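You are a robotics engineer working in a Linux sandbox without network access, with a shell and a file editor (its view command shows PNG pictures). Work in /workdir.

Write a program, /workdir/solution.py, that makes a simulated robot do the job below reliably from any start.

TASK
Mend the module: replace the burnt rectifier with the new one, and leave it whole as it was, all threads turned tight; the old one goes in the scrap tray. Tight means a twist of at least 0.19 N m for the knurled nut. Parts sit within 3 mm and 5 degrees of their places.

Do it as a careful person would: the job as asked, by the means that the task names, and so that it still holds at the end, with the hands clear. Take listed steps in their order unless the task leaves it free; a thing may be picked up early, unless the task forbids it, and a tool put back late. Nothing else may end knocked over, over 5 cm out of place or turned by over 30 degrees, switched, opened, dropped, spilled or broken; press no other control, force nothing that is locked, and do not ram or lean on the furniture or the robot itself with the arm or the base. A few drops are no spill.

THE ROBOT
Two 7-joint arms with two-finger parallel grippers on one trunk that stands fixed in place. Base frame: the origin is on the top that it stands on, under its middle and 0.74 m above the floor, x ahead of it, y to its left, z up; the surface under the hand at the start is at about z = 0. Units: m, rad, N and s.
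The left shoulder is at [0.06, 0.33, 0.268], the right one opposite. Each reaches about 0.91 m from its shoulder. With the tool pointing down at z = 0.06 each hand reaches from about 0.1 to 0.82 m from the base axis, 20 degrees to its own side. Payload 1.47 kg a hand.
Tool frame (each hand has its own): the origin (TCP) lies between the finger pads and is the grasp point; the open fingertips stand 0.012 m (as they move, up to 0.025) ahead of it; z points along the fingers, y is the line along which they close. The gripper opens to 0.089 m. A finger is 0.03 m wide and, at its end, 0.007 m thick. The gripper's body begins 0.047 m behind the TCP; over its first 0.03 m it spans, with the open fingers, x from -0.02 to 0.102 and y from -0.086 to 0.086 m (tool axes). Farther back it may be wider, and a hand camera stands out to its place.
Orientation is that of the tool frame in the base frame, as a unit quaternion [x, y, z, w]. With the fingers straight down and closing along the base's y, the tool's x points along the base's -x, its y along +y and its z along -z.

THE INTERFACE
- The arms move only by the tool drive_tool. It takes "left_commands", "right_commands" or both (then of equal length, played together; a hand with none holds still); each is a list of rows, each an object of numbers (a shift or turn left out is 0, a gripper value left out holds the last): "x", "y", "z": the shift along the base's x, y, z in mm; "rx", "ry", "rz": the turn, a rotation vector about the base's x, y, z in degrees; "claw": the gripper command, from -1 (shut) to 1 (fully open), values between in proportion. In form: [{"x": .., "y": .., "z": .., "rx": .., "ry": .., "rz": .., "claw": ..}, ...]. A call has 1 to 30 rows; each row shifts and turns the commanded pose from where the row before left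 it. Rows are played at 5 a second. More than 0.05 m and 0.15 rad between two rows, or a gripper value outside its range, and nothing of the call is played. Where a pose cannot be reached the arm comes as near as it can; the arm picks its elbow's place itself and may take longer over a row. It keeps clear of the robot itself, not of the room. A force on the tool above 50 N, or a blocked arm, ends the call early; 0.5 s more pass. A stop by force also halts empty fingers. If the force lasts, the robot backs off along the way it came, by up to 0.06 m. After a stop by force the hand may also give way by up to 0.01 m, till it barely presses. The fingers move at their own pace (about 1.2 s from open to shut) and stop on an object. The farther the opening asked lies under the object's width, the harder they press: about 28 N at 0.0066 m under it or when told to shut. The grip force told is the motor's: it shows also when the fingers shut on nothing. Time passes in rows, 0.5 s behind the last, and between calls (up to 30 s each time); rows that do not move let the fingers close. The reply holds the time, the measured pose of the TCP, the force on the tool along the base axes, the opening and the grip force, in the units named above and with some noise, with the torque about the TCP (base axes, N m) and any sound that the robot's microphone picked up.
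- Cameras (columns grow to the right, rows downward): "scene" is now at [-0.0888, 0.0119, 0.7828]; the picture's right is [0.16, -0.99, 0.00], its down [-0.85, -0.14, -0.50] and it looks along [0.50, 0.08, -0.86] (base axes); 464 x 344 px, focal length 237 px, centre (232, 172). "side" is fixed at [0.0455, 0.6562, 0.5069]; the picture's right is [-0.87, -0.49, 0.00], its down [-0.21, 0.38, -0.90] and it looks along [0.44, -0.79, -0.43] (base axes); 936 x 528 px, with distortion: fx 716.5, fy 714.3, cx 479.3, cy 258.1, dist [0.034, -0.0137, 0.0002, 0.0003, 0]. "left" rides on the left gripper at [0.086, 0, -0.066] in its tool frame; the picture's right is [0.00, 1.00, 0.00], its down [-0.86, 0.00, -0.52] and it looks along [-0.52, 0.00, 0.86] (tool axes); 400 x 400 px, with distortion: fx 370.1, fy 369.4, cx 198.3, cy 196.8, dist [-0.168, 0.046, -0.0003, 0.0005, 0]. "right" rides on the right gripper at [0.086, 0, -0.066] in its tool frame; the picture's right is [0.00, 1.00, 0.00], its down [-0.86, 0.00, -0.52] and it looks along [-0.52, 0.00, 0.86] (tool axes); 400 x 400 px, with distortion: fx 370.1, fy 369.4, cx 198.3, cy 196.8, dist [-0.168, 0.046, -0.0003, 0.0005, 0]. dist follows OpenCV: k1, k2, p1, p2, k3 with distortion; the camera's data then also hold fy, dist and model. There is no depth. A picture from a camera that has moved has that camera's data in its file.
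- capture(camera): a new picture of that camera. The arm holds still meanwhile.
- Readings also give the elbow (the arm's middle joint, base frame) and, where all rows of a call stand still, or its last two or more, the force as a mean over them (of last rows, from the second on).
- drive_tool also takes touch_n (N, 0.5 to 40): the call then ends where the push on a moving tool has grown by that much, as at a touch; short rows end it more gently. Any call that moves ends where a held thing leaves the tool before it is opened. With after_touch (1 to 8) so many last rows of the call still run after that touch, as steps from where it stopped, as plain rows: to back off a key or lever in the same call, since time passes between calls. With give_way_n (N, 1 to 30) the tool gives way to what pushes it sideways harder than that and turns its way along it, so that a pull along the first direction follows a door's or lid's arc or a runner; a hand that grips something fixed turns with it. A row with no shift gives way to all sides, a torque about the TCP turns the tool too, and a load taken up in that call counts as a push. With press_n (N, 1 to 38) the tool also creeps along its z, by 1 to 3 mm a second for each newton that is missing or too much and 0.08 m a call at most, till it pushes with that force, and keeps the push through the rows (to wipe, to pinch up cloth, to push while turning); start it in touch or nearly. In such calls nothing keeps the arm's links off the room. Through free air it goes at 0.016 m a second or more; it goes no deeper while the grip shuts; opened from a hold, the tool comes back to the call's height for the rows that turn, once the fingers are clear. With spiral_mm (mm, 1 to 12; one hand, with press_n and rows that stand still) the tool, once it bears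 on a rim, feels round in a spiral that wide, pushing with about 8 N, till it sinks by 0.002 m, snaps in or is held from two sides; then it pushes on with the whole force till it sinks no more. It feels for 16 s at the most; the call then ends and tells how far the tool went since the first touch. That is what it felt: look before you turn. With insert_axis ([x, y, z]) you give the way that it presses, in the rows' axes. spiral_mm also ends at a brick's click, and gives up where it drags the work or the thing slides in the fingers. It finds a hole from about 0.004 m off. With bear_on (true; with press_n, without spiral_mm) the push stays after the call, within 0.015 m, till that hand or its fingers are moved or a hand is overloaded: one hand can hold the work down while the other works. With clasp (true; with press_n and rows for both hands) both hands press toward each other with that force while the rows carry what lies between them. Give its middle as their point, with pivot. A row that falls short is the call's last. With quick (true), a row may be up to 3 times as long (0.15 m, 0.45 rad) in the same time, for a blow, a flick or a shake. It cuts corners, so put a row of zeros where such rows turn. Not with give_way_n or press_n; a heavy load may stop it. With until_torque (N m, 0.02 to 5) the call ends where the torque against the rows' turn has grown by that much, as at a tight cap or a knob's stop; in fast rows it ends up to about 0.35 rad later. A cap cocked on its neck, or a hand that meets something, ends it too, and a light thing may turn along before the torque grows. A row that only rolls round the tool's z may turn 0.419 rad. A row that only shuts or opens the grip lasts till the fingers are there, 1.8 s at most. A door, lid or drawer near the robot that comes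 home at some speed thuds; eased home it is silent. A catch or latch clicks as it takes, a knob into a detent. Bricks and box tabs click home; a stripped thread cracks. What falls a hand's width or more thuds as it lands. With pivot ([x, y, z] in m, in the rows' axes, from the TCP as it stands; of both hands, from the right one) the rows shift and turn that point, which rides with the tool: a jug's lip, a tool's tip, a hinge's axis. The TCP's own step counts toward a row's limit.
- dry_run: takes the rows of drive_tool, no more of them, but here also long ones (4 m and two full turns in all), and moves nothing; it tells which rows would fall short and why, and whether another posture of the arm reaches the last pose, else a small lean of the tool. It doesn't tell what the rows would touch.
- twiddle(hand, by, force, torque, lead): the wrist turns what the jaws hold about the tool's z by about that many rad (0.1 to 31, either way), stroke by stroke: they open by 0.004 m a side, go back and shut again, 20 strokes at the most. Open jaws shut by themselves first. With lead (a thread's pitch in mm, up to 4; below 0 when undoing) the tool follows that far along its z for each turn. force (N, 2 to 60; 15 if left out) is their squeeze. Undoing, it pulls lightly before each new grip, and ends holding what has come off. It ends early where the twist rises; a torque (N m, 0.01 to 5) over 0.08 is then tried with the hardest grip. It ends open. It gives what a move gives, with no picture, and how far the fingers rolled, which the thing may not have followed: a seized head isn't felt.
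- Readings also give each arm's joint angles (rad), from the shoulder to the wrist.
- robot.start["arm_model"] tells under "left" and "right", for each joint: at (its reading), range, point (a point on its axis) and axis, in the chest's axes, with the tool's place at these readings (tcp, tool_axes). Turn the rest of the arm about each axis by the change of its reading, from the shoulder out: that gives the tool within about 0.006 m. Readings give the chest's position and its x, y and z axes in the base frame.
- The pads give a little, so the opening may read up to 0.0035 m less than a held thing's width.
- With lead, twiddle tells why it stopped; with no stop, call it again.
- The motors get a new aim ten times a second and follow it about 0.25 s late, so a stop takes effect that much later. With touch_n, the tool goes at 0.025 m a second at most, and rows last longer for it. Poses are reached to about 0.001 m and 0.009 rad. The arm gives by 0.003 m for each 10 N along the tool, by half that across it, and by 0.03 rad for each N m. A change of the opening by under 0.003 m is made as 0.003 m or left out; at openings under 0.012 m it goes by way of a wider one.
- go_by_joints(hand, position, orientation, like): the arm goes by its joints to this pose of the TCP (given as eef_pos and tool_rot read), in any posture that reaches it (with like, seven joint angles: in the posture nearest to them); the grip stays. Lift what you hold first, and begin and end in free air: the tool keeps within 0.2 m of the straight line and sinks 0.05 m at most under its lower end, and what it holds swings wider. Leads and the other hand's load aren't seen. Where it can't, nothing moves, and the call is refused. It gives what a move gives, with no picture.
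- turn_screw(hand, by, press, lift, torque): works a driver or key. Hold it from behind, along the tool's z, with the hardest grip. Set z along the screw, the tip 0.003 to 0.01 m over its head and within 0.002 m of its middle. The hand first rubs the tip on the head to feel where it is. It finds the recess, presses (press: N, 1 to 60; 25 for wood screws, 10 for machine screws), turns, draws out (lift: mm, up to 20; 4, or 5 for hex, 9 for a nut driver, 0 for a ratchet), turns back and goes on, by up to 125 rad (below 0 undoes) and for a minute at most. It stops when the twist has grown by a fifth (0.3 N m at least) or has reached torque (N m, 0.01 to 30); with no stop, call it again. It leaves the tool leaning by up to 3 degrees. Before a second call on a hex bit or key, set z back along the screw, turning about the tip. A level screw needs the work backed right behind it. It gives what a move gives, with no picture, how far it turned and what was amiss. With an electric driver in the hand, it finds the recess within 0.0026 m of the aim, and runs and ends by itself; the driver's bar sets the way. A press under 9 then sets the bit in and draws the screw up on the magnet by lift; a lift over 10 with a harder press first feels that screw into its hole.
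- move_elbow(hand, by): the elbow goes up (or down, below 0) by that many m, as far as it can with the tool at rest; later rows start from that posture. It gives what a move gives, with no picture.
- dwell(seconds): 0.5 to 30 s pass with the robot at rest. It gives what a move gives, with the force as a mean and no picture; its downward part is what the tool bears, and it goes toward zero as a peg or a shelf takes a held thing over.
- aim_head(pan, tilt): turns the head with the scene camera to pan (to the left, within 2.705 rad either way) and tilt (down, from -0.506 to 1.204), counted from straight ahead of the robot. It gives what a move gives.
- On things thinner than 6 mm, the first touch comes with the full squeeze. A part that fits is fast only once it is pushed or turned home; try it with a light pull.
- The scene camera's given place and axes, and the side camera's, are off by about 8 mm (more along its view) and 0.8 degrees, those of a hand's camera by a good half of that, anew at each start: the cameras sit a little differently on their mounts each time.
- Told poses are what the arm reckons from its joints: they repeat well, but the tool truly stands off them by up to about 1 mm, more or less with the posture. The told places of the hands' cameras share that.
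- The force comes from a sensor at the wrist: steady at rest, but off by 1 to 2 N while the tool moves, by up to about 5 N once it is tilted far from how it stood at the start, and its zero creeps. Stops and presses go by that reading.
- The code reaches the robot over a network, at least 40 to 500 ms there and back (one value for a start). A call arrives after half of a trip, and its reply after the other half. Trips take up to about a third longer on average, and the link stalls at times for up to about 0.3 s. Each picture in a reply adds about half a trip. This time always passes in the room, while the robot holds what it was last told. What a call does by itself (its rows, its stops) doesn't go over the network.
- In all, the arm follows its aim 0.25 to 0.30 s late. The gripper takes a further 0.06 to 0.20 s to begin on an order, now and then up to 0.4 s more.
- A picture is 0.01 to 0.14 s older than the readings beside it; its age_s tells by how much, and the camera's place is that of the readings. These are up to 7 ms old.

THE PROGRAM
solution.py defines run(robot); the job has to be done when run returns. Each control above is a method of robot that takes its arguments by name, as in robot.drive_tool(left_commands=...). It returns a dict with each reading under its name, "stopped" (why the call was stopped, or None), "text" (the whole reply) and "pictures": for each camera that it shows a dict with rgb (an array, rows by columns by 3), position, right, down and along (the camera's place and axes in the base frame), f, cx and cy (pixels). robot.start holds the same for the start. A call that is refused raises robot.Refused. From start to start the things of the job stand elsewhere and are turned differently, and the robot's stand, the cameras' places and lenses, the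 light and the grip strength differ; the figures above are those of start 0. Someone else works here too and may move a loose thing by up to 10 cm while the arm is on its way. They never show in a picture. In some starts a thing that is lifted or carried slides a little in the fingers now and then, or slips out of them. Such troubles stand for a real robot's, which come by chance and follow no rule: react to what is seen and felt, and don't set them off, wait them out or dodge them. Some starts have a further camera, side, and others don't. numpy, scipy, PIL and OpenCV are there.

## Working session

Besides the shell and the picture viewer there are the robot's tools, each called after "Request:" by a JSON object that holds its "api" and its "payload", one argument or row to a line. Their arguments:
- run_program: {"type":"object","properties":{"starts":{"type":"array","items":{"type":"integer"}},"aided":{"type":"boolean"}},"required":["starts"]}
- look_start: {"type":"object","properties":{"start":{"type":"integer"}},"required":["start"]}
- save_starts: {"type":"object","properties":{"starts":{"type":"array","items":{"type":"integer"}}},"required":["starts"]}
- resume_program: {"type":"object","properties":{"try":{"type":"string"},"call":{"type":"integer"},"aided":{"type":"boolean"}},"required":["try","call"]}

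Start 0 reads:
clock: 0.0
left_eef_pos: [0.4427, 0.1338, 0.2903]
left_tool_rot: [0.0, 1.0, 0.0, 0.0]
left_force: [0.2, -0.1, -0.2]
left_ft_torque: [0.01, 0.03, 0.0]
left_gripper_width: 0.0888
left_finger_force: 0.0
left_joint angles: [0.911, -0.178, -0.403, 2.037, -0.072, 1.271, -2.606]
left_elbow: [0.074, 0.3458, 0.5652]
right_eef_pos: [0.37, -0.1283, 0.359]
right_tool_rot: [-0.001, 1.0, 0.0, 0.0]
right_force: [0.1, -0.1, 0.1]
right_ft_torque: [0.01, 0.02, 0.0]
right_gripper_width: 0.0888
right_finger_force: 0.1
right_joint angles: [1.033, -0.393, -0.36, 2.025, -0.134, 1.489, -2.433]
right_elbow: [0.0421, -0.397, 0.558]
chest position: [-0.0001, 0.0, 0.2679]
chest axes: [[1.0, 0.0004, 0.0], [-0.0004, 1.0, 0.0], [0.0, 0.0, 1.0]]
head pan, tilt: [0.164, 1.042]
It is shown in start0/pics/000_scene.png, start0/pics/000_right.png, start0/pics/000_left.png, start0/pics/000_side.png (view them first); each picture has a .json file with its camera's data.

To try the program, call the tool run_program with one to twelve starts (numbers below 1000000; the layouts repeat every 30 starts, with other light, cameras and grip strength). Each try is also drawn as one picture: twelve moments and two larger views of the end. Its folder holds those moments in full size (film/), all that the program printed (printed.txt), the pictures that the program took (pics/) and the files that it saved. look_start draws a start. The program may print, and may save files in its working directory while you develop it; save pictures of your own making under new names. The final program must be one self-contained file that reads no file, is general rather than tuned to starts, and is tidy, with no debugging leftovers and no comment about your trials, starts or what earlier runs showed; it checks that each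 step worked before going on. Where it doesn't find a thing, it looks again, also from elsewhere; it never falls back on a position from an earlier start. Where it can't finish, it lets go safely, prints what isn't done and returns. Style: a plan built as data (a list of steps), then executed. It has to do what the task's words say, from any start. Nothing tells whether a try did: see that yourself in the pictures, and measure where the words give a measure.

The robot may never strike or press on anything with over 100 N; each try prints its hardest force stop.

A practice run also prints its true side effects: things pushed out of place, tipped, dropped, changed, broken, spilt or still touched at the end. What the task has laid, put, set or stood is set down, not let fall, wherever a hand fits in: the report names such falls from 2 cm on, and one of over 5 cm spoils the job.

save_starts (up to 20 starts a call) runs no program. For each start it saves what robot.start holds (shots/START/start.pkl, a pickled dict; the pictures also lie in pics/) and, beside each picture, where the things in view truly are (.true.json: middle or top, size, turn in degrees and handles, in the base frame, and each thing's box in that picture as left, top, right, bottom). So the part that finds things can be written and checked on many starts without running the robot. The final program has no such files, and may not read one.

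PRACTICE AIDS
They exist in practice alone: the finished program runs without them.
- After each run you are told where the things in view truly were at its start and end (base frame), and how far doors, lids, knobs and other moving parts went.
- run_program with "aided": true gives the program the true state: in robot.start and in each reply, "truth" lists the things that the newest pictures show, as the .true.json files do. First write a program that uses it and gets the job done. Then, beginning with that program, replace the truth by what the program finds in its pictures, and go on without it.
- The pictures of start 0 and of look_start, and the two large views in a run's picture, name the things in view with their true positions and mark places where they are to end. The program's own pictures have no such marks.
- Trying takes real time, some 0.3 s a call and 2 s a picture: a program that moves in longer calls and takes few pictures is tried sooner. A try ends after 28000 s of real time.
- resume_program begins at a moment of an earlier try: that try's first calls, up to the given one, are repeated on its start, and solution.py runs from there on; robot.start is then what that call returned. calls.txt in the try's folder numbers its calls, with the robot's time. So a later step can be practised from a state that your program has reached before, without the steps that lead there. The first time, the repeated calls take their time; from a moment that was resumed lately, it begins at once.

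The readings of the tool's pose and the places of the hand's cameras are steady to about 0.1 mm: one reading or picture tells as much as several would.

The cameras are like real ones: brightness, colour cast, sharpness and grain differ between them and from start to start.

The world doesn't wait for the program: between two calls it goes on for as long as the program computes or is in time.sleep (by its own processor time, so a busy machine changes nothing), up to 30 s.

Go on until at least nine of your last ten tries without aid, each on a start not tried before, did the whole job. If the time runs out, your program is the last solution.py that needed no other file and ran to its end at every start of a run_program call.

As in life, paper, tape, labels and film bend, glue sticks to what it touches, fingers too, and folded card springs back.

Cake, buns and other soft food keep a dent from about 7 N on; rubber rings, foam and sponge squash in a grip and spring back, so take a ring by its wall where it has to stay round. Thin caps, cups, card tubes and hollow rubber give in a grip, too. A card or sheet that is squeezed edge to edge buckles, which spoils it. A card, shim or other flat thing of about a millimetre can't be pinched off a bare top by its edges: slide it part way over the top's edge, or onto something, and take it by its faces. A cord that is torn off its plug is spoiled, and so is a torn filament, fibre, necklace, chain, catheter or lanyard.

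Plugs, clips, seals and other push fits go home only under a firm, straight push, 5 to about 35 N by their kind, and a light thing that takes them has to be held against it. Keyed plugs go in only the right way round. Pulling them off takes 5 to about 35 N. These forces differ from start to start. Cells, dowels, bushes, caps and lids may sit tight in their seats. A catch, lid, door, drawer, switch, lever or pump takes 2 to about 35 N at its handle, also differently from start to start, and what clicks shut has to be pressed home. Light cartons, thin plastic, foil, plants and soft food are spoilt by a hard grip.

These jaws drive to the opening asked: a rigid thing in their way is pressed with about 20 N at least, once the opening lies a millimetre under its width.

```bash
cd /workdir; ls -laR . | head -60; cat start0/pics/*.json; nproc; python3 -c "import cv2,scipy,numpy;print(cv2.__version__,scipy.__version__,numpy.__version__)"
```

```text
.:
total 16
drwxr-xr-x  4 agent agent 4096 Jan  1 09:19 .
drwxr-xr-x 22 root  root  4096 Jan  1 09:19 ..
drwxr-xr-x  2 agent agent 4096 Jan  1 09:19 pics
drwxr-xr-x  3 agent agent 4096 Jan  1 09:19 start0

./pics:
total 8
drwxr-xr-x 2 agent agent 4096 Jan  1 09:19 .
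drwxr-xr-x 4 agent agent 4096 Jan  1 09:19 ..

./start0:
total 12
drwxr-xr-x 3 agent agent 4096 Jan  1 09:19 .
drwxr-xr-x 4 agent agent 4096 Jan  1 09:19 ..
drwxr-xr-x 2 agent agent 4096 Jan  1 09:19 pics

./start0/pics:
total 1400
drwxr-xr-x 2 agent agent   4096 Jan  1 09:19 .
drwxr-xr-x 3 agent agent   4096 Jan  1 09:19 ..
-rw-r--r-- 1 agent agent    273 Jan  1  1970 000_left.json
-rw-r--r-- 1 agent agent 207084 Jan  1  1970 000_left.png
-rw-r--r-- 1 agent agent    274 Jan  1  1970 000_right.json
-rw-r--r-- 1 agent agent 205724 Jan  1  1970 000_right.png
-rw-r--r-- 1 agent agent    197 Jan  1  1970 000_scene.json
-rw-r--r-- 1 agent agent 255534 Jan  1  1970 000_scene.png
-rw-r--r-- 1 agent agent    274 Jan  1  1970 000_side.json
-rw-r--r-- 1 agent agent 730135 Jan  1  1970 000_side.png
{"position": [0.3566, 0.1346, 0.357], "right": [-0.0009, 1.0, -0.0009], "down": [0.8568, 0.0012, 0.5156], "along": [0.5156, -0.0003, -0.8568], "f": 370.1, "cx": 198.3, "cy": 196.8, "fy": 369.4, "dist": [-0.168, 0.046, -0.0003, 0.0005, 0], "model": "radial", "age_s": 0.043}{"position": [0.2837, -0.1286, 0.4251], "right": [-0.0013, 1.0, -0.0004], "down": [0.8562, 0.0014, 0.5165], "along": [0.5165, 0.0003, -0.8563], "f": 370.1, "cx": 198.3, "cy": 196.8, "fy": 369.4, "dist": [-0.168, 0.046, -0.0003, 0.0005, 0], "model": "radial", "age_s": 0.016}{"position": [-0.0888, 0.0119, 0.7828], "right": [0.1643, -0.9864, 0.0], "down": [-0.852, -0.1419, -0.5039], "along": [0.497, 0.0828, -0.8638], "f": 236.8, "cx": 232.0, "cy": 172.0, "age_s": 0.028}{"position": [0.0455, 0.6562, 0.5069], "right": [-0.8716, -0.4903, 0.0], "down": [-0.2121, 0.377, -0.9016], "along": [0.442, -0.7858, -0.4326], "f": 716.5, "cx": 479.3, "cy": 258.1, "fy": 714.3, "dist": [0.034, -0.0137, 0.0002, 0.0003, 0], "model": "radial",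 "age_s": 0.101}2
4.12.0 1.16.1 2.3.5
```

View /workdir/start0/pics/000_scene.png

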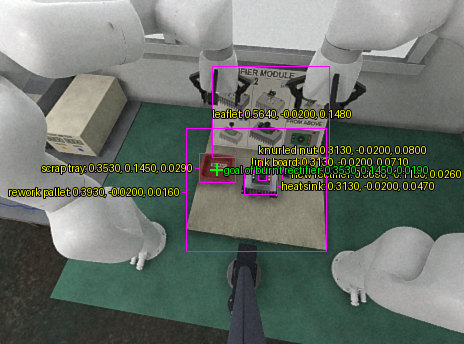

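View /workdir/start0/pics/000_right.png

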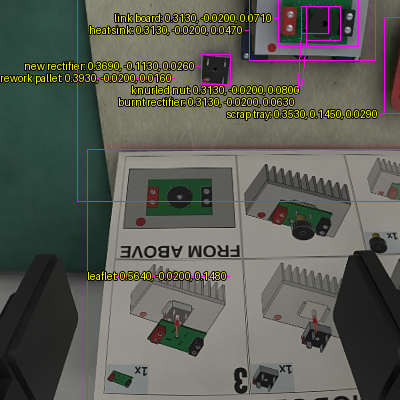

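View /workdir/start0/pics/000_left.png

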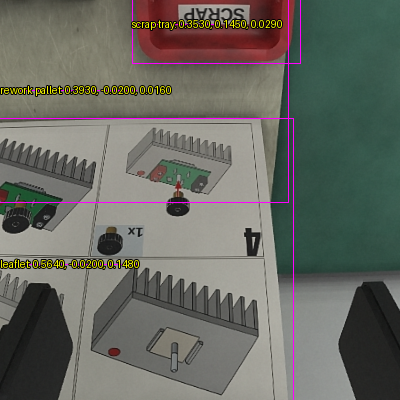

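View /workdir/start0/pics/000_side.png

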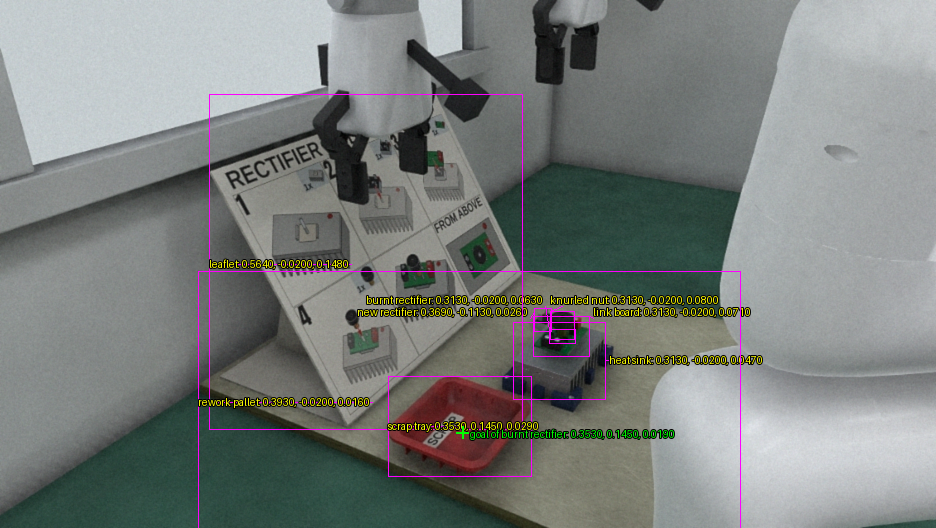

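Request:
{"api": "save_starts", "payload": {
  "starts": [0,1,2,3,4,5,6,7,8,9,10,11,12,13,14]
}}

```text
shots/0: start.pkl, pics/000_scene.true.json, pics/000_right.true.json, pics/000_left.true.json, pics/000_side.true.json
shots/1: start.pkl, pics/000_scene.true.json, pics/000_right.true.json, pics/000_left.true.json, pics/000_side.true.json
shots/2: start.pkl, pics/000_scene.true.json, pics/000_right.true.json, pics/000_left.true.json, pics/000_side.true.json
shots/3: start.pkl, pics/000_scene.true.json, pics/000_right.true.json, pics/000_left.true.json, pics/000_side.true.json
shots/4: start.pkl, pics/000_scene.true.json, pics/000_right.true.json, pics/000_left.true.json, pics/000_side.true.json
shots/5: start.pkl, pics/000_scene.true.json, pics/000_right.true.json, pics/000_left.true.json, pics/000_side.true.json
shots/6: start.pkl, pics/000_scene.true.json, pics/000_right.true.json, pics/000_left.true.json, pics/000_side.true.json
shots/7: start.pkl, pics/000_scene.true.json, pics/000_right.true.json, pics/000_left.true.json, pics/000_side.true.json
shots/8: start.pkl, pics/000_scene.true.json, pics/000_right.true.json, pics/000_left.true.json, pics/000_side.true.json
shots/9: start.pkl, pics/000_scene.true.json, pics/000_right.true.json, pics/000_left.true.json, pics/000_side.true.json
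shots/10: start.pkl, pics/000_scene.true.json, pics/000_right.true.json, pics/000_left.true.json, pics/000_side.true.json
shots/11: start.pkl, pics/000_scene.true.json, pics/000_right.true.json, pics/000_left.true.json, pics/000_side.true.json
shots/12: start.pkl, pics/000_scene.true.json, pics/000_right.true.json, pics/000_left.true.json, pics/000_side.true.json
shots/13: start.pkl, pics/000_scene.true.json, pics/000_right.true.json, pics/000_left.true.json, pics/000_side.true.json
shots/14: start.pkl, pics/000_scene.true.json, pics/000_right.true.json, pics/000_left.true.json, pics/000_side.true.json
```

```bash
cd /workdir; ls -R shots/0; for c in scene right side; do echo $c; cat shots/0/pics/000_$c.true.json; echo; done; python3 -c "
import pickle
s=pickle.load(open('shots/0/start.pkl','rb'))
for k,v in s.items():
    if k=='pictures':
        for c,p in v.items(): print(c,{a:(b.shape if hasattr(b,'shape') else b) for a,b in p.items()})
    else: print(k,':',v)
"
```

```text
shots/0:
pics
start.pkl

shots/0/pics:
000_left.json
000_left.png
000_left.true.json
000_right.json
000_right.png
000_right.true.json
000_scene.json
000_scene.png
000_scene.true.json
000_side.json
000_side.png
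000_side.true.json
scene
{"time_s": 0.0, "things": [{"name": "new rectifier", "centre": [0.369, -0.113, 0.026], "size": [0.029, 0.029, 0.021], "yaw": -96.0, "tilt": 0, "foot_top_z": [0.015, 0.036], "box": [282, 170, 291, 179]}, {"name": "link board", "centre": [0.313, -0.02, 0.071], "size": [0.066, 0.042, 0.014], "yaw": -90.0, "tilt": 0, "foot_top_z": [0.064, 0.078], "box": [251, 172, 271, 185]}, {"name": "knurled nut", "centre": [0.313, -0.02, 0.08], "size": [0.026, 0.026, 0.027], "yaw": -90.0, "tilt": 0, "foot_top_z": [0.066, 0.093], "box": [258, 171, 266, 180]}, {"name": "burnt rectifier", "centre": [0.313, -0.02, 0.063], "size": [0.029, 0.029, 0.021], "yaw": -90.0, "tilt": 0, "foot_top_z": [0.053, 0.074]}, {"name": "scrap tray", "top": [0.353, 0.145, 0.019], "size": [0.084, 0.074], "yaw": -90.0}, {"name": "leaflet", "centre": [0.564, -0.02, 0.148], "size": [0.42, 0.193, 0.265], "yaw": -90.0, "tilt": 0, "foot_top_z": [0.015, 0.28], "box": [212, 66, 329, 157]}, {"name": "scrap tray", "centre": [0.353, 0.145, 0.029], "size": [0.11, 0.1, 0.028], "yaw": -90.0, "tilt": 0, "foot_top_z": [0.015, 0.043], "box": [199, 153, 235, 182]}, {"name": "heat sink", "centre": [0.313, -0.02, 0.047], "size": [0.11, 0.07, 0.064], "yaw": -90.0, "tilt": 0, "foot_top_z": [0.015, 0.079], "box": [244, 170, 277, 194]}, {"name": "rework pallet", "centre": [0.393, -0.02, 0.016], "size": [0.46, 0.56, 0.031], "yaw": -90.0, "tilt": 0, "foot_top_z": [0.0, 0.031], "box": [186, 128, 326, 251]}]}
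right
{"time_s": 0.0, "things": [{"name": "new rectifier", "centre": [0.369, -0.113, 0.026], "size": [0.029, 0.029, 0.021], "yaw": -96.0, "tilt": 0, "foot_top_z": [0.015, 0.036], "box": [201, 54, 230, 84]}, {"name": "link board", "centre": [0.313, -0.02, 0.071], "size": [0.066, 0.042, 0.014], "yaw": -90.0, "tilt": 0, "foot_top_z": [0.064, 0.078], "box": [278, -5, 358, 46]}, {"name": "knurled nut", "centre": [0.313, -0.02, 0.08], "size": [0.026, 0.026, 0.027], "yaw": -90.0, "tilt": 0, "foot_top_z": [0.066, 0.093], "box": [306, 6, 340, 40]}, {"name": "burnt rectifier", "centre": [0.313, -0.02, 0.063], "size": [0.029, 0.029, 0.021], "yaw": -90.0, "tilt": 0, "foot_top_z": [0.053, 0.074], "box": [301, 6, 328, 33]}, {"name": "scrap tray", "top": [0.353, 0.145, 0.019], "size": [0.084, 0.074], "yaw": -90.0}, {"name": "leaflet", "centre": [0.564, -0.02, 0.148], "size": [0.42, 0.193, 0.265], "yaw": -90.0, "tilt": 0, "foot_top_z": [0.015, 0.28], "box": [87, 149, 413, 408]}, {"name": "scrap tray", "centre": [0.353, 0.145, 0.029], "size": [0.11, 0.1, 0.028], "yaw": -90.0, "tilt": 0, "foot_top_z": [0.015, 0.043], "box": [384, 17, 412, 113]}, {"name": "heat sink", "centre": [0.313, -0.02, 0.047], "size": [0.11, 0.07, 0.064], "yaw": -90.0, "tilt": 0, "foot_top_z": [0.015, 0.079], "box": [249, -17, 375, 60]}, {"name": "rework pallet", "centre": [0.393, -0.02, 0.016], "size": [0.46, 0.56, 0.031], "yaw": -90.0, "tilt": 0, "foot_top_z": [0.0, 0.031], "box": [77, -15, 413, 201]}]}
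side
{"time_s": 0.0, "things": [{"name": "new rectifier", "centre": [0.369, -0.113, 0.026], "size": [0.029, 0.029, 0.021], "yaw": -96.0, "tilt": 0, "foot_top_z": [0.015, 0.036], "box": [534, 308, 551, 331]}, {"name": "link board", "centre": [0.313, -0.02, 0.071], "size": [0.066, 0.042, 0.014], "yaw": -90.0, "tilt": 0, "foot_top_z": [0.064, 0.078], "box": [533, 316, 589, 356]}, {"name": "knurled nut", "centre": [0.313, -0.02, 0.08], "size": [0.026, 0.026, 0.027], "yaw": -90.0, "tilt": 0, "foot_top_z": [0.066, 0.093], "box": [550, 311, 574, 339]}, {"name": "burnt rectifier", "centre": [0.313, -0.02, 0.063], "size": [0.029, 0.029, 0.021], "yaw": -90.0, "tilt": 0, "foot_top_z": [0.053, 0.074], "box": [549, 329, 575, 343]}, {"name": "scrap tray", "top": [0.353, 0.145, 0.019], "size": [0.084, 0.074], "yaw": -90.0}, {"name": "leaflet", "centre": [0.564, -0.02, 0.148], "size": [0.42, 0.193, 0.265], "yaw": -90.0, "tilt": 0, "foot_top_z": [0.015, 0.28], "box": [209, 94, 522, 429]}, {"name": "scrap tray", "centre": [0.353, 0.145, 0.029], "size": [0.11, 0.1, 0.028], "yaw": -90.0, "tilt": 0, "foot_top_z": [0.015, 0.043], "box": [388, 376, 531, 476]}, {"name": "heat sink", "centre": [0.313, -0.02, 0.047], "size": [0.11, 0.07, 0.064], "yaw": -90.0, "tilt": 0, "foot_top_z": [0.015, 0.079], "box": [513, 322, 605, 399]}, {"name": "rework pallet", "centre": [0.393, -0.02, 0.016], "size": [0.46, 0.56, 0.031], "yaw": -90.0, "tilt": 0, "foot_top_z": [0.0, 0.031], "box": [198, 271, 740, 531]}]}
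stopped : None
text : clock: 0.0
left_eef_pos: [0.4427, 0.1338, 0.2903]
left_tool_rot: [0.0, 1.0, 0.0, 0.0]
left_force: [0.2, -0.1, -0.2]
left_ft_torque: [0.01, 0.03, 0.0]
left_gripper_width: 0.0888
left_finger_force: 0.0
left_joint angles: [0.911, -0.178, -0.403, 2.037, -0.072, 1.271, -2.606]
left_elbow: [0.074, 0.3458, 0.5652]
right_eef_pos: [0.37, -0.1283, 0.359]
right_tool_rot: [-0.001, 1.0, 0.0, 0.0]
right_force: [0.1, -0.1, 0.1]
right_ft_torque: [0.01, 0.02, 0.0]
right_gripper_width: 0.0888
right_finger_force: 0.1
right_joint angles: [1.033, -0.393, -0.36, 2.025, -0.134, 1.489, -2.433]
right_elbow: [0.0421, -0.397, 0.558]
chest position: [-0.0001, 0.0, 0.2679]
chest axes: [[1.0, 0.0004, 0.0], [-0.0004, 1.0, 0.0], [0.0, 0.0, 1.0]]
head pan, tilt: [0.164, 1.042]
clock : 0.0
left_eef_pos : [0.4427, 0.1338, 0.2903]
left_tool_rot : [0.0, 1.0, 0.0, 0.0]
left_force : [0.2, -0.1, -0.2]
left_ft_torque : [0.01, 0.03, 0.0]
left_gripper_width : 0.0888
left_finger_force : 0.0
left_joint angles : [0.911, -0.178, -0.403, 2.037, -0.072, 1.271, -2.606]
left_elbow : [0.074, 0.3458, 0.5652]
right_eef_pos : [0.37, -0.1283, 0.359]
right_tool_rot : [-0.001, 1.0, 0.0, 0.0]
right_force : [0.1, -0.1, 0.1]
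right_ft_torque : [0.01, 0.02, 0.0]
right_gripper_width : 0.0888
right_finger_force : 0.1
right_joint angles : [1.033, -0.393, -0.36, 2.025, -0.134, 1.489, -2.433]
right_elbow : [0.0421, -0.397, 0.558]
chest position : [-0.0001, 0.0, 0.2679]
chest axes : [[1.0, 0.0004, 0.0], [-0.0004, 1.0, 0.0], [0.0, 0.0, 1.0]]
head pan, tilt : [0.164, 1.042]
scene {'position': (3,), 'right': (3,), 'down': (3,), 'along': (3,), 'f': 236.8, 'cx': 232.0, 'cy': 172.0, 'age_s': 0.028, 'rgb': (344, 464, 3)}
right {'position': (3,), 'right': (3,), 'down': (3,), 'along': (3,), 'f': 370.1, 'cx': 198.3, 'cy': 196.8, 'fy': 369.4, 'dist': (5,), 'model': 'radial', 'age_s': 0.016, 'rgb': (400, 400, 3)}
left {'position': (3,), 'right': (3,), 'down': (3,), 'along': (3,), 'f': 370.1, 'cx': 198.3, 'cy': 196.8, 'fy': 369.4, 'dist': (5,), 'model': 'radial', 'age_s': 0.043, 'rgb': (400, 400, 3)}
side {'position': (3,), 'right': (3,), 'down': (3,), 'along': (3,), 'f': 716.5, 'cx': 479.3, 'cy': 258.1, 'fy': 714.3, 'dist': (5,), 'model': 'radial', 'age_s': 0.101, 'rgb': (528, 936, 3)}
arm_model : {'left': {'at': [0.91124, -0.17785, -0.40369, 2.0368, -0.07243, 1.2699, -2.60647], 'range': [[-3.05433, 3.05433], [-2.02458, 2.05949], [-3.05433, 3.05433], [-0.05236, 3.15905], [-3.05433, 3.05433], [-1.65806, 3.10669], [-3.05433, 3.05433]], 'point': [[0.06, 0.33, 0.0], [0.06, 0.33, 0.0], [0.0282, 0.371, 0.2884], [0.0737, 0.346, 0.297], [0.3776, 0.1725, 0.269], [0.3776, 0.1725, 0.269], [0.443, 0.1337, 0.172]], 'axis': [[0.0, 0.0, -1.0], [0.7902, 0.6128, 0.0], [0.1084, -0.1398, -0.9842], [0.4898, 0.8691, -0.0695], [-0.8215, 0.4868, 0.297], [0.5096, 0.8604, -0.0004], [0.0008, 0.0, 1.0]], 'slides': [False, False, False, False, False, False, False], 'tcp': [0.4428, 0.1337, 0.0222], 'tool_axes': [[-1.0, -0.0004, 0.0008], [-0.0004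, 1.0, 0.0], [-0.0008, 0.0, -1.0]]}, 'right': {'at': [1.03236, -0.39218, -0.35901, 2.02388, -0.13509, 1.48807, -2.43264], 'range': [[-3.05433, 3.05433], [-2.02458, 2.05949], [-3.05433, 3.05433], [-0.05236, 3.15905], [-3.05433, 3.05433], [-1.65806, 3.10669], [-3.05433, 3.05433]], 'point': [[0.06, -0.33, 0.0], [0.06, -0.33, 0.0], [0.0026, -0.4262, 0.2708], [0.0417, -0.3966, 0.2896], [0.3122, -0.178, 0.3378], [0.3122, -0.178, 0.3378], [0.3698, -0.1284, 0.2407]], 'axis': [[0.0, 0.0, 1.0], [-0.8585, 0.5128, 0.0], [-0.196, -0.3282, 0.9241], [-0.6373, 0.7588, 0.1343], [0.7559, 0.6495, -0.0828], [-0.6517, 0.7585, 0.0002], [-0.0002, 0.0001, -1.0]], 'slides': [False, False, False, False, False, False, False], 'tcp': [0.3698, -0.1284, 0.0909], 'tool_axes': [[-1.0, -0.0008, 0.0002], [-0.0008, 1.0, 0.0001], [-0.0002, 0.0001, -1.0]]}}
```

Request:
{"api": "save_starts", "payload": {
  "starts": [15,16,17,18,19,20,21,22,23,24,25,26,27,28,29]
}}

```text
shots/15: start.pkl, pics/000_scene.true.json, pics/000_right.true.json, pics/000_left.true.json, pics/000_side.true.json
shots/16: start.pkl, pics/000_scene.true.json, pics/000_right.true.json, pics/000_left.true.json, pics/000_side.true.json
shots/17: start.pkl, pics/000_scene.true.json, pics/000_right.true.json, pics/000_left.true.json, pics/000_side.true.json
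shots/18: start.pkl, pics/000_scene.true.json, pics/000_right.true.json, pics/000_left.true.json, pics/000_side.true.json
shots/19: start.pkl, pics/000_scene.true.json, pics/000_right.true.json, pics/000_left.true.json, pics/000_side.true.json
shots/20: start.pkl, pics/000_scene.true.json, pics/000_right.true.json, pics/000_left.true.json, pics/000_side.true.json
shots/21: start.pkl, pics/000_scene.true.json, pics/000_right.true.json, pics/000_left.true.json, pics/000_side.true.json
shots/22: start.pkl, pics/000_scene.true.json, pics/000_right.true.json, pics/000_left.true.json, pics/000_side.true.json
shots/23: start.pkl, pics/000_scene.true.json, pics/000_right.true.json, pics/000_left.true.json, pics/000_side.true.json
shots/24: start.pkl, pics/000_scene.true.json, pics/000_right.true.json, pics/000_left.true.json, pics/000_side.true.json
shots/25: start.pkl, pics/000_scene.true.json, pics/000_right.true.json, pics/000_left.true.json, pics/000_side.true.json
shots/26: start.pkl, pics/000_scene.true.json, pics/000_right.true.json, pics/000_left.true.json, pics/000_side.true.json
shots/27: start.pkl, pics/000_scene.true.json, pics/000_right.true.json, pics/000_left.true.json, pics/000_side.true.json
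shots/28: start.pkl, pics/000_scene.true.json, pics/000_right.true.json, pics/000_left.true.json, pics/000_side.true.json
shots/29: start.pkl, pics/000_scene.true.json, pics/000_right.true.json, pics/000_left.true.json, pics/000_side.true.json
```

```bash
cd /workdir; mkdir -p tools view; cat > tools/summ.py <<'E'
import json,glob,pickle,sys,os
for i in sorted(int(x) for x in os.listdir('shots')):
    th={}
    for f in glob.glob(f'shots/{i}/pics/*.true.json'):
        for t in json.load(open(f))['things']:
            if 'centre' in t: th[t['name']]=t
    s=pickle.load(open(f'shots/{i}/start.pkl','rb'))
    print(i,list(s['pictures']),'L',s['left_eef_pos'],'R',s['right_eef_pos'],s['head pan, tilt'],s['chest position'])
    print('    '+' | '.join(f"{n.split()[0]} {t['centre']} {t['yaw']}" for n,t in sorted(th.items())))
E
python3 tools/summ.py
```

```text
0 ['scene', 'right', 'left', 'side'] L [0.4427, 0.1338, 0.2903] R [0.37, -0.1283, 0.359] [0.164, 1.042] [-0.0001, 0.0, 0.2679]
    burnt [0.313, -0.02, 0.063] -90.0 | heat [0.313, -0.02, 0.047] -90.0 | knurled [0.313, -0.02, 0.08] -90.0 | leaflet [0.564, -0.02, 0.148] -90.0 | link [0.313, -0.02, 0.071] -90.0 | new [0.369, -0.113, 0.026] -96.0 | rework [0.393, -0.02, 0.016] -90.0 | scrap [0.353, 0.145, 0.029] -90.0
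1 ['scene', 'right', 'left', 'side'] L [0.3333, 0.2066, 0.3614] R [0.3651, -0.1401, 0.3421] [-0.178, 1.093] [0.0002, 0.0001, 0.268]
    burnt [0.313, 0.03, 0.063] -90.0 | heat [0.313, 0.03, 0.047] -90.0 | knurled [0.313, 0.03, 0.08] -90.0 | leaflet [0.564, 0.03, 0.148] -90.0 | link [0.313, 0.03, 0.071] -90.0 | new [0.317, -0.212, 0.02] -51.0 | rework [0.393, 0.03, 0.016] -90.0 | scrap [0.353, 0.195, 0.029] -90.0
2 ['scene', 'right', 'left', 'side'] L [0.36, 0.154, 0.3334] R [0.4107, -0.2133, 0.2792] [0.166, 0.995] [-0.0, -0.0001, 0.2681]
    burnt [0.363, -0.02, 0.063] -90.0 | heat [0.363, -0.02, 0.047] -90.0 | knurled [0.363, -0.02, 0.08] -90.0 | leaflet [0.614, -0.02, 0.148] -90.0 | link [0.363, -0.02, 0.071] -90.0 | new [0.435, -0.025, 0.026] 164.0 | rework [0.443, -0.02, 0.016] -90.0 | scrap [0.403, 0.145, 0.029] -90.0
3 ['scene', 'right', 'left', 'side'] L [0.3857, 0.2563, 0.3508] R [0.3806, -0.0945, 0.318] [0.237, 1.107] [-0.0, -0.0001, 0.2679]
    burnt [0.263, 0.03, 0.063] -90.0 | heat [0.263, 0.03, 0.047] -90.0 | knurled [0.263, 0.03, 0.08] -90.0 | leaflet [0.514, 0.03, 0.148] -90.0 | link [0.263, 0.03, 0.071] -90.0 | new [0.168, -0.05, 0.026] 159.0 | rework [0.343, 0.03, 0.016] -90.0 | scrap [0.303, 0.195, 0.029] -90.0
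4 ['scene', 'right', 'left', 'side'] L [0.3615, 0.1492, 0.3251] R [0.4154, -0.2035, 0.2712] [0.222, 1.096] [-0.0001, 0.0, 0.2681]
    burnt [0.263, -0.02, 0.063] -90.0 | heat [0.263, -0.02, 0.047] -90.0 | knurled [0.263, -0.02, 0.08] -90.0 | leaflet [0.514, -0.02, 0.148] -90.0 | link [0.263, -0.02, 0.071] -90.0 | new [0.329, -0.016, 0.026] -66.0 | rework [0.343, -0.02, 0.016] -90.0 | scrap [0.303, 0.145, 0.029] -90.0
5 ['scene', 'right', 'left', 'side'] L [0.3681, 0.1339, 0.31] R [0.4332, -0.1627, 0.2883] [0.216, 1.059] [-0.0002, -0.0, 0.2681]
    burnt [0.313, -0.02, 0.063] -90.0 | heat [0.313, -0.02, 0.047] -90.0 | knurled [0.313, -0.02, 0.08] -90.0 | leaflet [0.564, -0.02, 0.148] -90.0 | link [0.313, -0.02, 0.071] -90.0 | new [0.402, -0.116, 0.026] 153.0 | rework [0.393, -0.02, 0.016] -90.0 | scrap [0.353, 0.145, 0.029] -90.0
6 ['scene', 'right', 'left', 'side'] L [0.3998, 0.2332, 0.3072] R [0.4313, -0.1677, 0.3037] [0.169, 1.025] [-0.0, 0.0001, 0.2681]
    burnt [0.363, 0.03, 0.063] -90.0 | heat [0.363, 0.03, 0.047] -90.0 | knurled [0.363, 0.03, 0.08] -90.0 | leaflet [0.614, 0.03, 0.148] -90.0 | link [0.363, 0.03, 0.071] -90.0 | new [0.322, -0.11, 0.026] -80.0 | rework [0.443, 0.03, 0.016] -90.0 | scrap [0.403, 0.195, 0.029] -90.0
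7 ['scene', 'right', 'left', 'side'] L [0.4198, 0.1948, 0.2989] R [0.356, -0.1624, 0.3691] [-0.019, 0.977] [0.0, 0.0001, 0.2679]
    burnt [0.313, 0.03, 0.063] -90.0 | heat [0.313, 0.03, 0.047] -90.0 | knurled [0.313, 0.03, 0.08] -90.0 | leaflet [0.564, 0.03, 0.148] -90.0 | link [0.313, 0.03, 0.071] -90.0 | new [0.309, -0.217, 0.011] 12.0 | rework [0.393, 0.03, 0.016] -90.0 | scrap [0.353, 0.195, 0.029] -90.0
8 ['scene', 'right', 'left', 'side'] L [0.4568, 0.3008, 0.2936] R [0.3638, -0.1459, 0.3147] [0.216, 1.082] [-0.0003, -0.0, 0.268]
    burnt [0.263, 0.03, 0.063] -90.0 | heat [0.263, 0.03, 0.047] -90.0 | knurled [0.263, 0.03, 0.08] -90.0 | leaflet [0.514, 0.03, 0.148] -90.0 | link [0.263, 0.03, 0.071] -90.0 | new [0.181, -0.135, 0.026] -125.0 | rework [0.343, 0.03, 0.016] -90.0 | scrap [0.303, 0.195, 0.029] -90.0
9 ['scene', 'right', 'left', 'side'] L [0.3883, 0.2516, 0.301] R [0.3736, -0.1177, 0.3408] [0.248, 1.145] [0.0002, -0.0001, 0.268]
    burnt [0.263, 0.03, 0.063] -90.0 | heat [0.263, 0.03, 0.047] -90.0 | knurled [0.263, 0.03, 0.08] -90.0 | leaflet [0.514, 0.03, 0.148] -90.0 | link [0.263, 0.03, 0.071] -90.0 | new [0.18, -0.152, 0.026] -33.0 | rework [0.343, 0.03, 0.016] -90.0 | scrap [0.303, 0.195, 0.029] -90.0
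10 ['scene', 'right', 'left', 'side'] L [0.4218, 0.1906, 0.3049] R [0.3561, -0.1622, 0.3733] [-0.098, 1.094] [-0.0, 0.0, 0.268]
    burnt [0.263, -0.02, 0.063] -90.0 | heat [0.263, -0.02, 0.047] -90.0 | knurled [0.263, -0.02, 0.08] -90.0 | leaflet [0.514, -0.02, 0.148] -90.0 | link [0.263, -0.02, 0.071] -90.0 | new [0.308, -0.182, 0.026] 99.0 | rework [0.343, -0.02, 0.016] -90.0 | scrap [0.303, 0.145, 0.029] -90.0
11 ['scene', 'right', 'left', 'side'] L [0.4406, 0.141, 0.2885] R [0.4032, -0.2277, 0.3156] [0.073, 1.038] [-0.0001, 0.0, 0.2679]
    burnt [0.313, -0.02, 0.063] -90.0 | heat [0.313, -0.02, 0.047] -90.0 | knurled [0.313, -0.02, 0.08] -90.0 | leaflet [0.564, -0.02, 0.148] -90.0 | link [0.313, -0.02, 0.071] -90.0 | new [0.4, -0.173, 0.026] 82.0 | rework [0.393, -0.02, 0.016] -90.0 | scrap [0.353, 0.145, 0.029] -90.0
12 ['scene', 'right', 'left', 'side'] L [0.342, 0.1923, 0.3377] R [0.3705, -0.1251, 0.3777] [0.099, 1.037] [0.0, 0.0001, 0.2679]
    burnt [0.313, -0.02, 0.063] -90.0 | heat [0.313, -0.02, 0.047] -90.0 | knurled [0.313, -0.02, 0.08] -90.0 | leaflet [0.564, -0.02, 0.148] -90.0 | link [0.313, -0.02, 0.071] -90.0 | new [0.393, -0.042, 0.026] 30.0 | rework [0.393, -0.02, 0.016] -90.0 | scrap [0.353, 0.145, 0.029] -90.0
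13 ['scene', 'right', 'left', 'side'] L [0.3943, 0.2427, 0.3335] R [0.365, -0.1438, 0.3096] [0.264, 1.016] [-0.0002, 0.0001, 0.2681]
    burnt [0.413, 0.03, 0.063] -90.0 | heat [0.413, 0.03, 0.047] -90.0 | knurled [0.413, 0.03, 0.08] -90.0 | leaflet [0.664, 0.03, 0.148] -90.0 | link [0.413, 0.03, 0.071] -90.0 | new [0.313, -0.016, 0.026] 9.0 | rework [0.493, 0.03, 0.016] -90.0 | scrap [0.453, 0.195, 0.029] -90.0
14 ['scene', 'right', 'left', 'side'] L [0.434, 0.1604, 0.2915] R [0.35, -0.1749, 0.3674] [0.159, 1.007] [-0.0, 0.0, 0.268]
    burnt [0.363, -0.02, 0.063] -90.0 | heat [0.363, -0.02, 0.047] -90.0 | knurled [0.363, -0.02, 0.08] -90.0 | leaflet [0.614, -0.02, 0.148] -90.0 | link [0.363, -0.02, 0.071] -90.0 | new [0.436, -0.096, 0.026] 41.0 | rework [0.443, -0.02, 0.016] -90.0 | scrap [0.403, 0.145, 0.029] -90.0
15 ['scene', 'right', 'left', 'side'] L [0.3799, 0.0943, 0.3633] R [0.3626, -0.2873, 0.3533] [-0.129, 1.011] [-0.0001, -0.0001, 0.2679]
    burnt [0.363, -0.07, 0.063] -90.0 | heat [0.363, -0.07, 0.047] -90.0 | knurled [0.363, -0.07, 0.08] -90.0 | leaflet [0.614, -0.07, 0.148] -90.0 | link [0.363, -0.07, 0.071] -90.0 | new [0.416, -0.316, 0.019] -135.0 | rework [0.443, -0.07, 0.016] -90.0 | scrap [0.403, 0.095, 0.029] -90.0
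16 ['scene', 'right', 'left', 'side'] L [0.323, 0.2213, 0.3717] R [0.4315, -0.1672, 0.2922] [-0.003, 1.127] [0.0, -0.0001, 0.268]
    burnt [0.263, 0.03, 0.063] -90.0 | heat [0.263, 0.03, 0.047] -90.0 | knurled [0.263, 0.03, 0.08] -90.0 | leaflet [0.514, 0.03, 0.148] -90.0 | link [0.263, 0.03, 0.071] -90.0 | new [0.225, -0.134, 0.026] -64.0 | rework [0.343, 0.03, 0.016] -90.0 | scrap [0.303, 0.195, 0.029] -90.0
17 ['scene', 'right', 'left', 'side'] L [0.4209, 0.3271, 0.336] R [0.3824, -0.0848, 0.3527] [0.084, 1.077] [0.0, 0.0, 0.2679]
    burnt [0.263, 0.03, 0.063] -90.0 | heat [0.263, 0.03, 0.047] -90.0 | knurled [0.263, 0.03, 0.08] -90.0 | leaflet [0.514, 0.03, 0.148] -90.0 | link [0.263, 0.03, 0.071] -90.0 | new [0.2, -0.017, 0.026] 91.0 | rework [0.343, 0.03, 0.016] -90.0 | scrap [0.303, 0.195, 0.029] -90.0
18 ['scene', 'right', 'left', 'side'] L [0.3784, 0.1014, 0.3097] R [0.3266, -0.2164, 0.38] [-0.162, 1.108] [0.0001, 0.0, 0.268]
    burnt [0.263, -0.02, 0.063] -90.0 | heat [0.263, -0.02, 0.047] -90.0 | knurled [0.263, -0.02, 0.08] -90.0 | leaflet [0.514, -0.02, 0.148] -90.0 | link [0.263, -0.02, 0.071] -90.0 | new [0.27, -0.249, 0.026] 60.0 | rework [0.343, -0.02, 0.016] -90.0 | scrap [0.303, 0.145, 0.029] -90.0
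19 ['scene', 'right', 'left', 'side'] L [0.4614, 0.2398, 0.3242] R [0.3531, -0.1703, 0.3321] [0.054, 0.937] [0.0001, -0.0002, 0.2679]
    burnt [0.413, -0.02, 0.063] -90.0 | heat [0.413, -0.02, 0.047] -90.0 | knurled [0.413, -0.02, 0.08] -90.0 | leaflet [0.664, -0.02, 0.148] -90.0 | link [0.413, -0.02, 0.071] -90.0 | new [0.494, -0.054, 0.026] 9.0 | rework [0.493, -0.02, 0.016] -90.0 | scrap [0.453, 0.145, 0.029] -90.0
20 ['scene', 'right', 'left', 'side'] L [0.3854, 0.0694, 0.3447] R [0.3829, -0.2594, 0.3559] [-0.162, 1.11] [0.0001, -0.0, 0.2679]
    burnt [0.263, -0.02, 0.063] -90.0 | heat [0.263, -0.02, 0.047] -90.0 | knurled [0.263, -0.02, 0.08] -90.0 | leaflet [0.514, -0.02, 0.148] -90.0 | link [0.263, -0.02, 0.071] -90.0 | new [0.254, -0.278, 0.011] -38.0 | rework [0.343, -0.02, 0.016] -90.0 | scrap [0.303, 0.145, 0.029] -90.0
21 ['scene', 'right', 'left', 'side'] L [0.3715, 0.1239, 0.3285] R [0.4051, -0.2235, 0.286] [-0.023, 0.988] [0.0001, -0.0001, 0.2679]
    burnt [0.363, -0.07, 0.063] -90.0 | heat [0.363, -0.07, 0.047] -90.0 | knurled [0.363, -0.07, 0.08] -90.0 | leaflet [0.614, -0.07, 0.148] -90.0 | link [0.363, -0.07, 0.071] -90.0 | new [0.437, -0.134, 0.026] -179.0 | rework [0.443, -0.07, 0.016] -90.0 | scrap [0.403, 0.095, 0.029] -90.0
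22 ['scene', 'right', 'left', 'side'] L [0.3729, 0.1201, 0.3494] R [0.3586, -0.1565, 0.3655] [0.11, 0.995] [-0.0001, 0.0, 0.268]
    burnt [0.413, -0.02, 0.063] -90.0 | heat [0.413, -0.02, 0.047] -90.0 | knurled [0.413, -0.02, 0.08] -90.0 | leaflet [0.664, -0.02, 0.148] -90.0 | link [0.413, -0.02, 0.071] -90.0 | new [0.366, -0.134, 0.026] -131.0 | rework [0.493, -0.02, 0.016] -90.0 | scrap [0.453, 0.145, 0.029] -90.0
23 ['scene', 'right', 'left', 'side'] L [0.4243, 0.1848, 0.2876] R [0.3825, -0.0823, 0.3506] [0.086, 1.091] [0.0, 0.0001, 0.2681]
    burnt [0.263, 0.03, 0.063] -90.0 | heat [0.263, 0.03, 0.047] -90.0 | knurled [0.263, 0.03, 0.08] -90.0 | leaflet [0.514, 0.03, 0.148] -90.0 | link [0.263, 0.03, 0.071] -90.0 | new [0.324, -0.136, 0.026] 41.0 | rework [0.343, 0.03, 0.016] -90.0 | scrap [0.303, 0.195, 0.029] -90.0
24 ['scene', 'right', 'left', 'side'] L [0.3776, 0.1044, 0.3049] R [0.4077, -0.2827, 0.2742] [-0.07, 1.03] [0.0001, -0.0, 0.268]
    burnt [0.363, -0.07, 0.063] -90.0 | heat [0.363, -0.07, 0.047] -90.0 | knurled [0.363, -0.07, 0.08] -90.0 | leaflet [0.614, -0.07, 0.148] -90.0 | link [0.363, -0.07, 0.071] -90.0 | new [0.309, -0.232, 0.026] 16.0 | rework [0.443, -0.07, 0.016] -90.0 | scrap [0.403, 0.095, 0.029] -90.0
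25 ['scene', 'right', 'left', 'side'] L [0.4254, 0.1818, 0.2703] R [0.415, -0.2055, 0.2819] [0.417, 0.85] [0.0001, -0.0, 0.2681]
    heat [0.313, -0.02, 0.047] -90.0 | knurled [0.313, -0.02, 0.08] -90.0 | leaflet [0.564, -0.02, 0.148] -90.0 | link [0.313, -0.02, 0.071] -90.0 | new [0.367, -0.124, 0.026] -112.0 | rework [0.393, -0.02, 0.016] -90.0 | scrap [0.353, 0.145, 0.029] -90.0
26 ['scene', 'right', 'left', 'side'] L [0.3982, 0.3557, 0.2755] R [0.384, -0.0748, 0.2922] [0.161, 1.011] [0.0, -0.0, 0.2679]
    burnt [0.363, 0.08, 0.063] -90.0 | heat [0.363, 0.08, 0.047] -90.0 | knurled [0.363, 0.08, 0.08] -90.0 | leaflet [0.614, 0.08, 0.148] -90.0 | link [0.363, 0.08, 0.071] -90.0 | new [0.307, -0.007, 0.026] -82.0 | rework [0.443, 0.08, 0.016] -90.0 | scrap [0.403, 0.245, 0.029] -90.0
27 ['scene', 'right', 'left', 'side'] L [0.3587, 0.1571, 0.3283] R [0.4155, -0.2043, 0.2787] [0.143, 1.089] [-0.0001, 0.0001, 0.2681]
    heat [0.263, -0.02, 0.047] -90.0 | knurled [0.263, -0.02, 0.08] -90.0 | leaflet [0.514, -0.02, 0.148] -90.0 | link [0.263, -0.02, 0.071] -90.0 | new [0.334, -0.102, 0.026] 158.0 | rework [0.343, -0.02, 0.016] -90.0 | scrap [0.303, 0.145, 0.029] -90.0
28 ['scene', 'right', 'left', 'side'] L [0.3748, 0.1123, 0.3139] R [0.3946, -0.2415, 0.2994] [0.087, 1.044] [0.0002, -0.0001, 0.2681]
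    burnt [0.377, -0.076, 0.063] -45.0 | heat [0.377, -0.076, 0.047] -45.0 | knurled [0.377, -0.076, 0.08] -45.0 | leaflet [0.554, 0.102, 0.148] -45.0 | link [0.377, -0.076, 0.071] -45.0 | new [0.467, -0.053, 0.026] 127.0 | rework [0.433, -0.019, 0.016] -45.0 | scrap [0.289, 0.069, 0.029] -45.0
29 ['scene', 'right', 'left', 'side'] L [0.3539, 0.1667, 0.3529] R [0.3708, -0.1243, 0.3435] [-0.01, 0.967] [-0.0, 0.0, 0.268]
    burnt [0.413, -0.02, 0.063] -90.0 | heat [0.413, -0.02, 0.047] -90.0 | knurled [0.413, -0.02, 0.08] -90.0 | leaflet [0.664, -0.02, 0.148] -90.0 | link [0.413, -0.02, 0.071] -90.0 | new [0.488, -0.009, 0.026] 51.0 | rework [0.493, -0.02, 0.016] -90.0 | scrap [0.453, 0.145, 0.029] -90.0
```

```bash
cd /workdir; cat > tools/mont.py <<'E'
import sys,cv2,numpy as np
def mont(files,out,cols,scale=1.0,crop=None,labels=None):
    ims=[]
    for k,f in enumerate(files):
        im=cv2.imread(f) if isinstance(f,str) else f
        if crop: im=im[crop[1]:crop[3],crop[0]:crop[2]]
        im=cv2.resize(im,None,fx=scale,fy=scale,interpolation=cv2.INTER_CUBIC if scale>=1 else cv2.INTER_AREA)
        lab=labels[k] if labels else (f if isinstance(f,str) else str(k))
        cv2.putText(im,str(lab)[-40:],(3,14),0,0.45,(0,255,255),1)
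        ims.append(im)
    h=max(i.shape[0] for i in ims);w=max(i.shape[1] for i in ims)
    rows=(len(ims)+cols-1)//cols
    M=np.zeros((rows*h,cols*w,3),np.uint8)
    for k,i in enumerate(ims):
        M[k//cols*h:k//cols*h+i.shape[0],k%cols*w:k%cols*w+i.shape[1]]=i
    cv2.imwrite(out,M)
if __name__=='__main__':
    mont(sys.argv[4:],sys.argv[1],int(sys.argv[2]),float(sys.argv[3]))
E
python3 tools/mont.py view/a.png 4 1 $(for i in 0 1 2 3 4 7 13 15 20 25 26 28; do echo shots/$i/pics/000_scene.png; done)
python3 tools/mont.py view/b.png 2 1 $(for i in 0 1 15 28; do echo shots/$i/pics/000_side.png; done)
grep -h "new rect" shots/{1,15}/pics/000_scene.true.json | python3 -c "
import sys,re
for l in sys.stdin: print(re.findall(r'\{\"name\": \"new rectifier.*?\}',l))"
```

```text
['{"name": "new rectifier", "centre": [0.317, -0.212, 0.02], "size": [0.029, 0.029, 0.021], "yaw": -51.0, "tilt": 34, "foot_top_z": [0.0, 0.04], "box": [254, 159, 263, 167]}']
['{"name": "new rectifier", "centre": [0.416, -0.316, 0.019], "size": [0.029, 0.029, 0.021], "yaw": -135.0, "tilt": 27, "foot_top_z": [0.0, 0.037]}']
```

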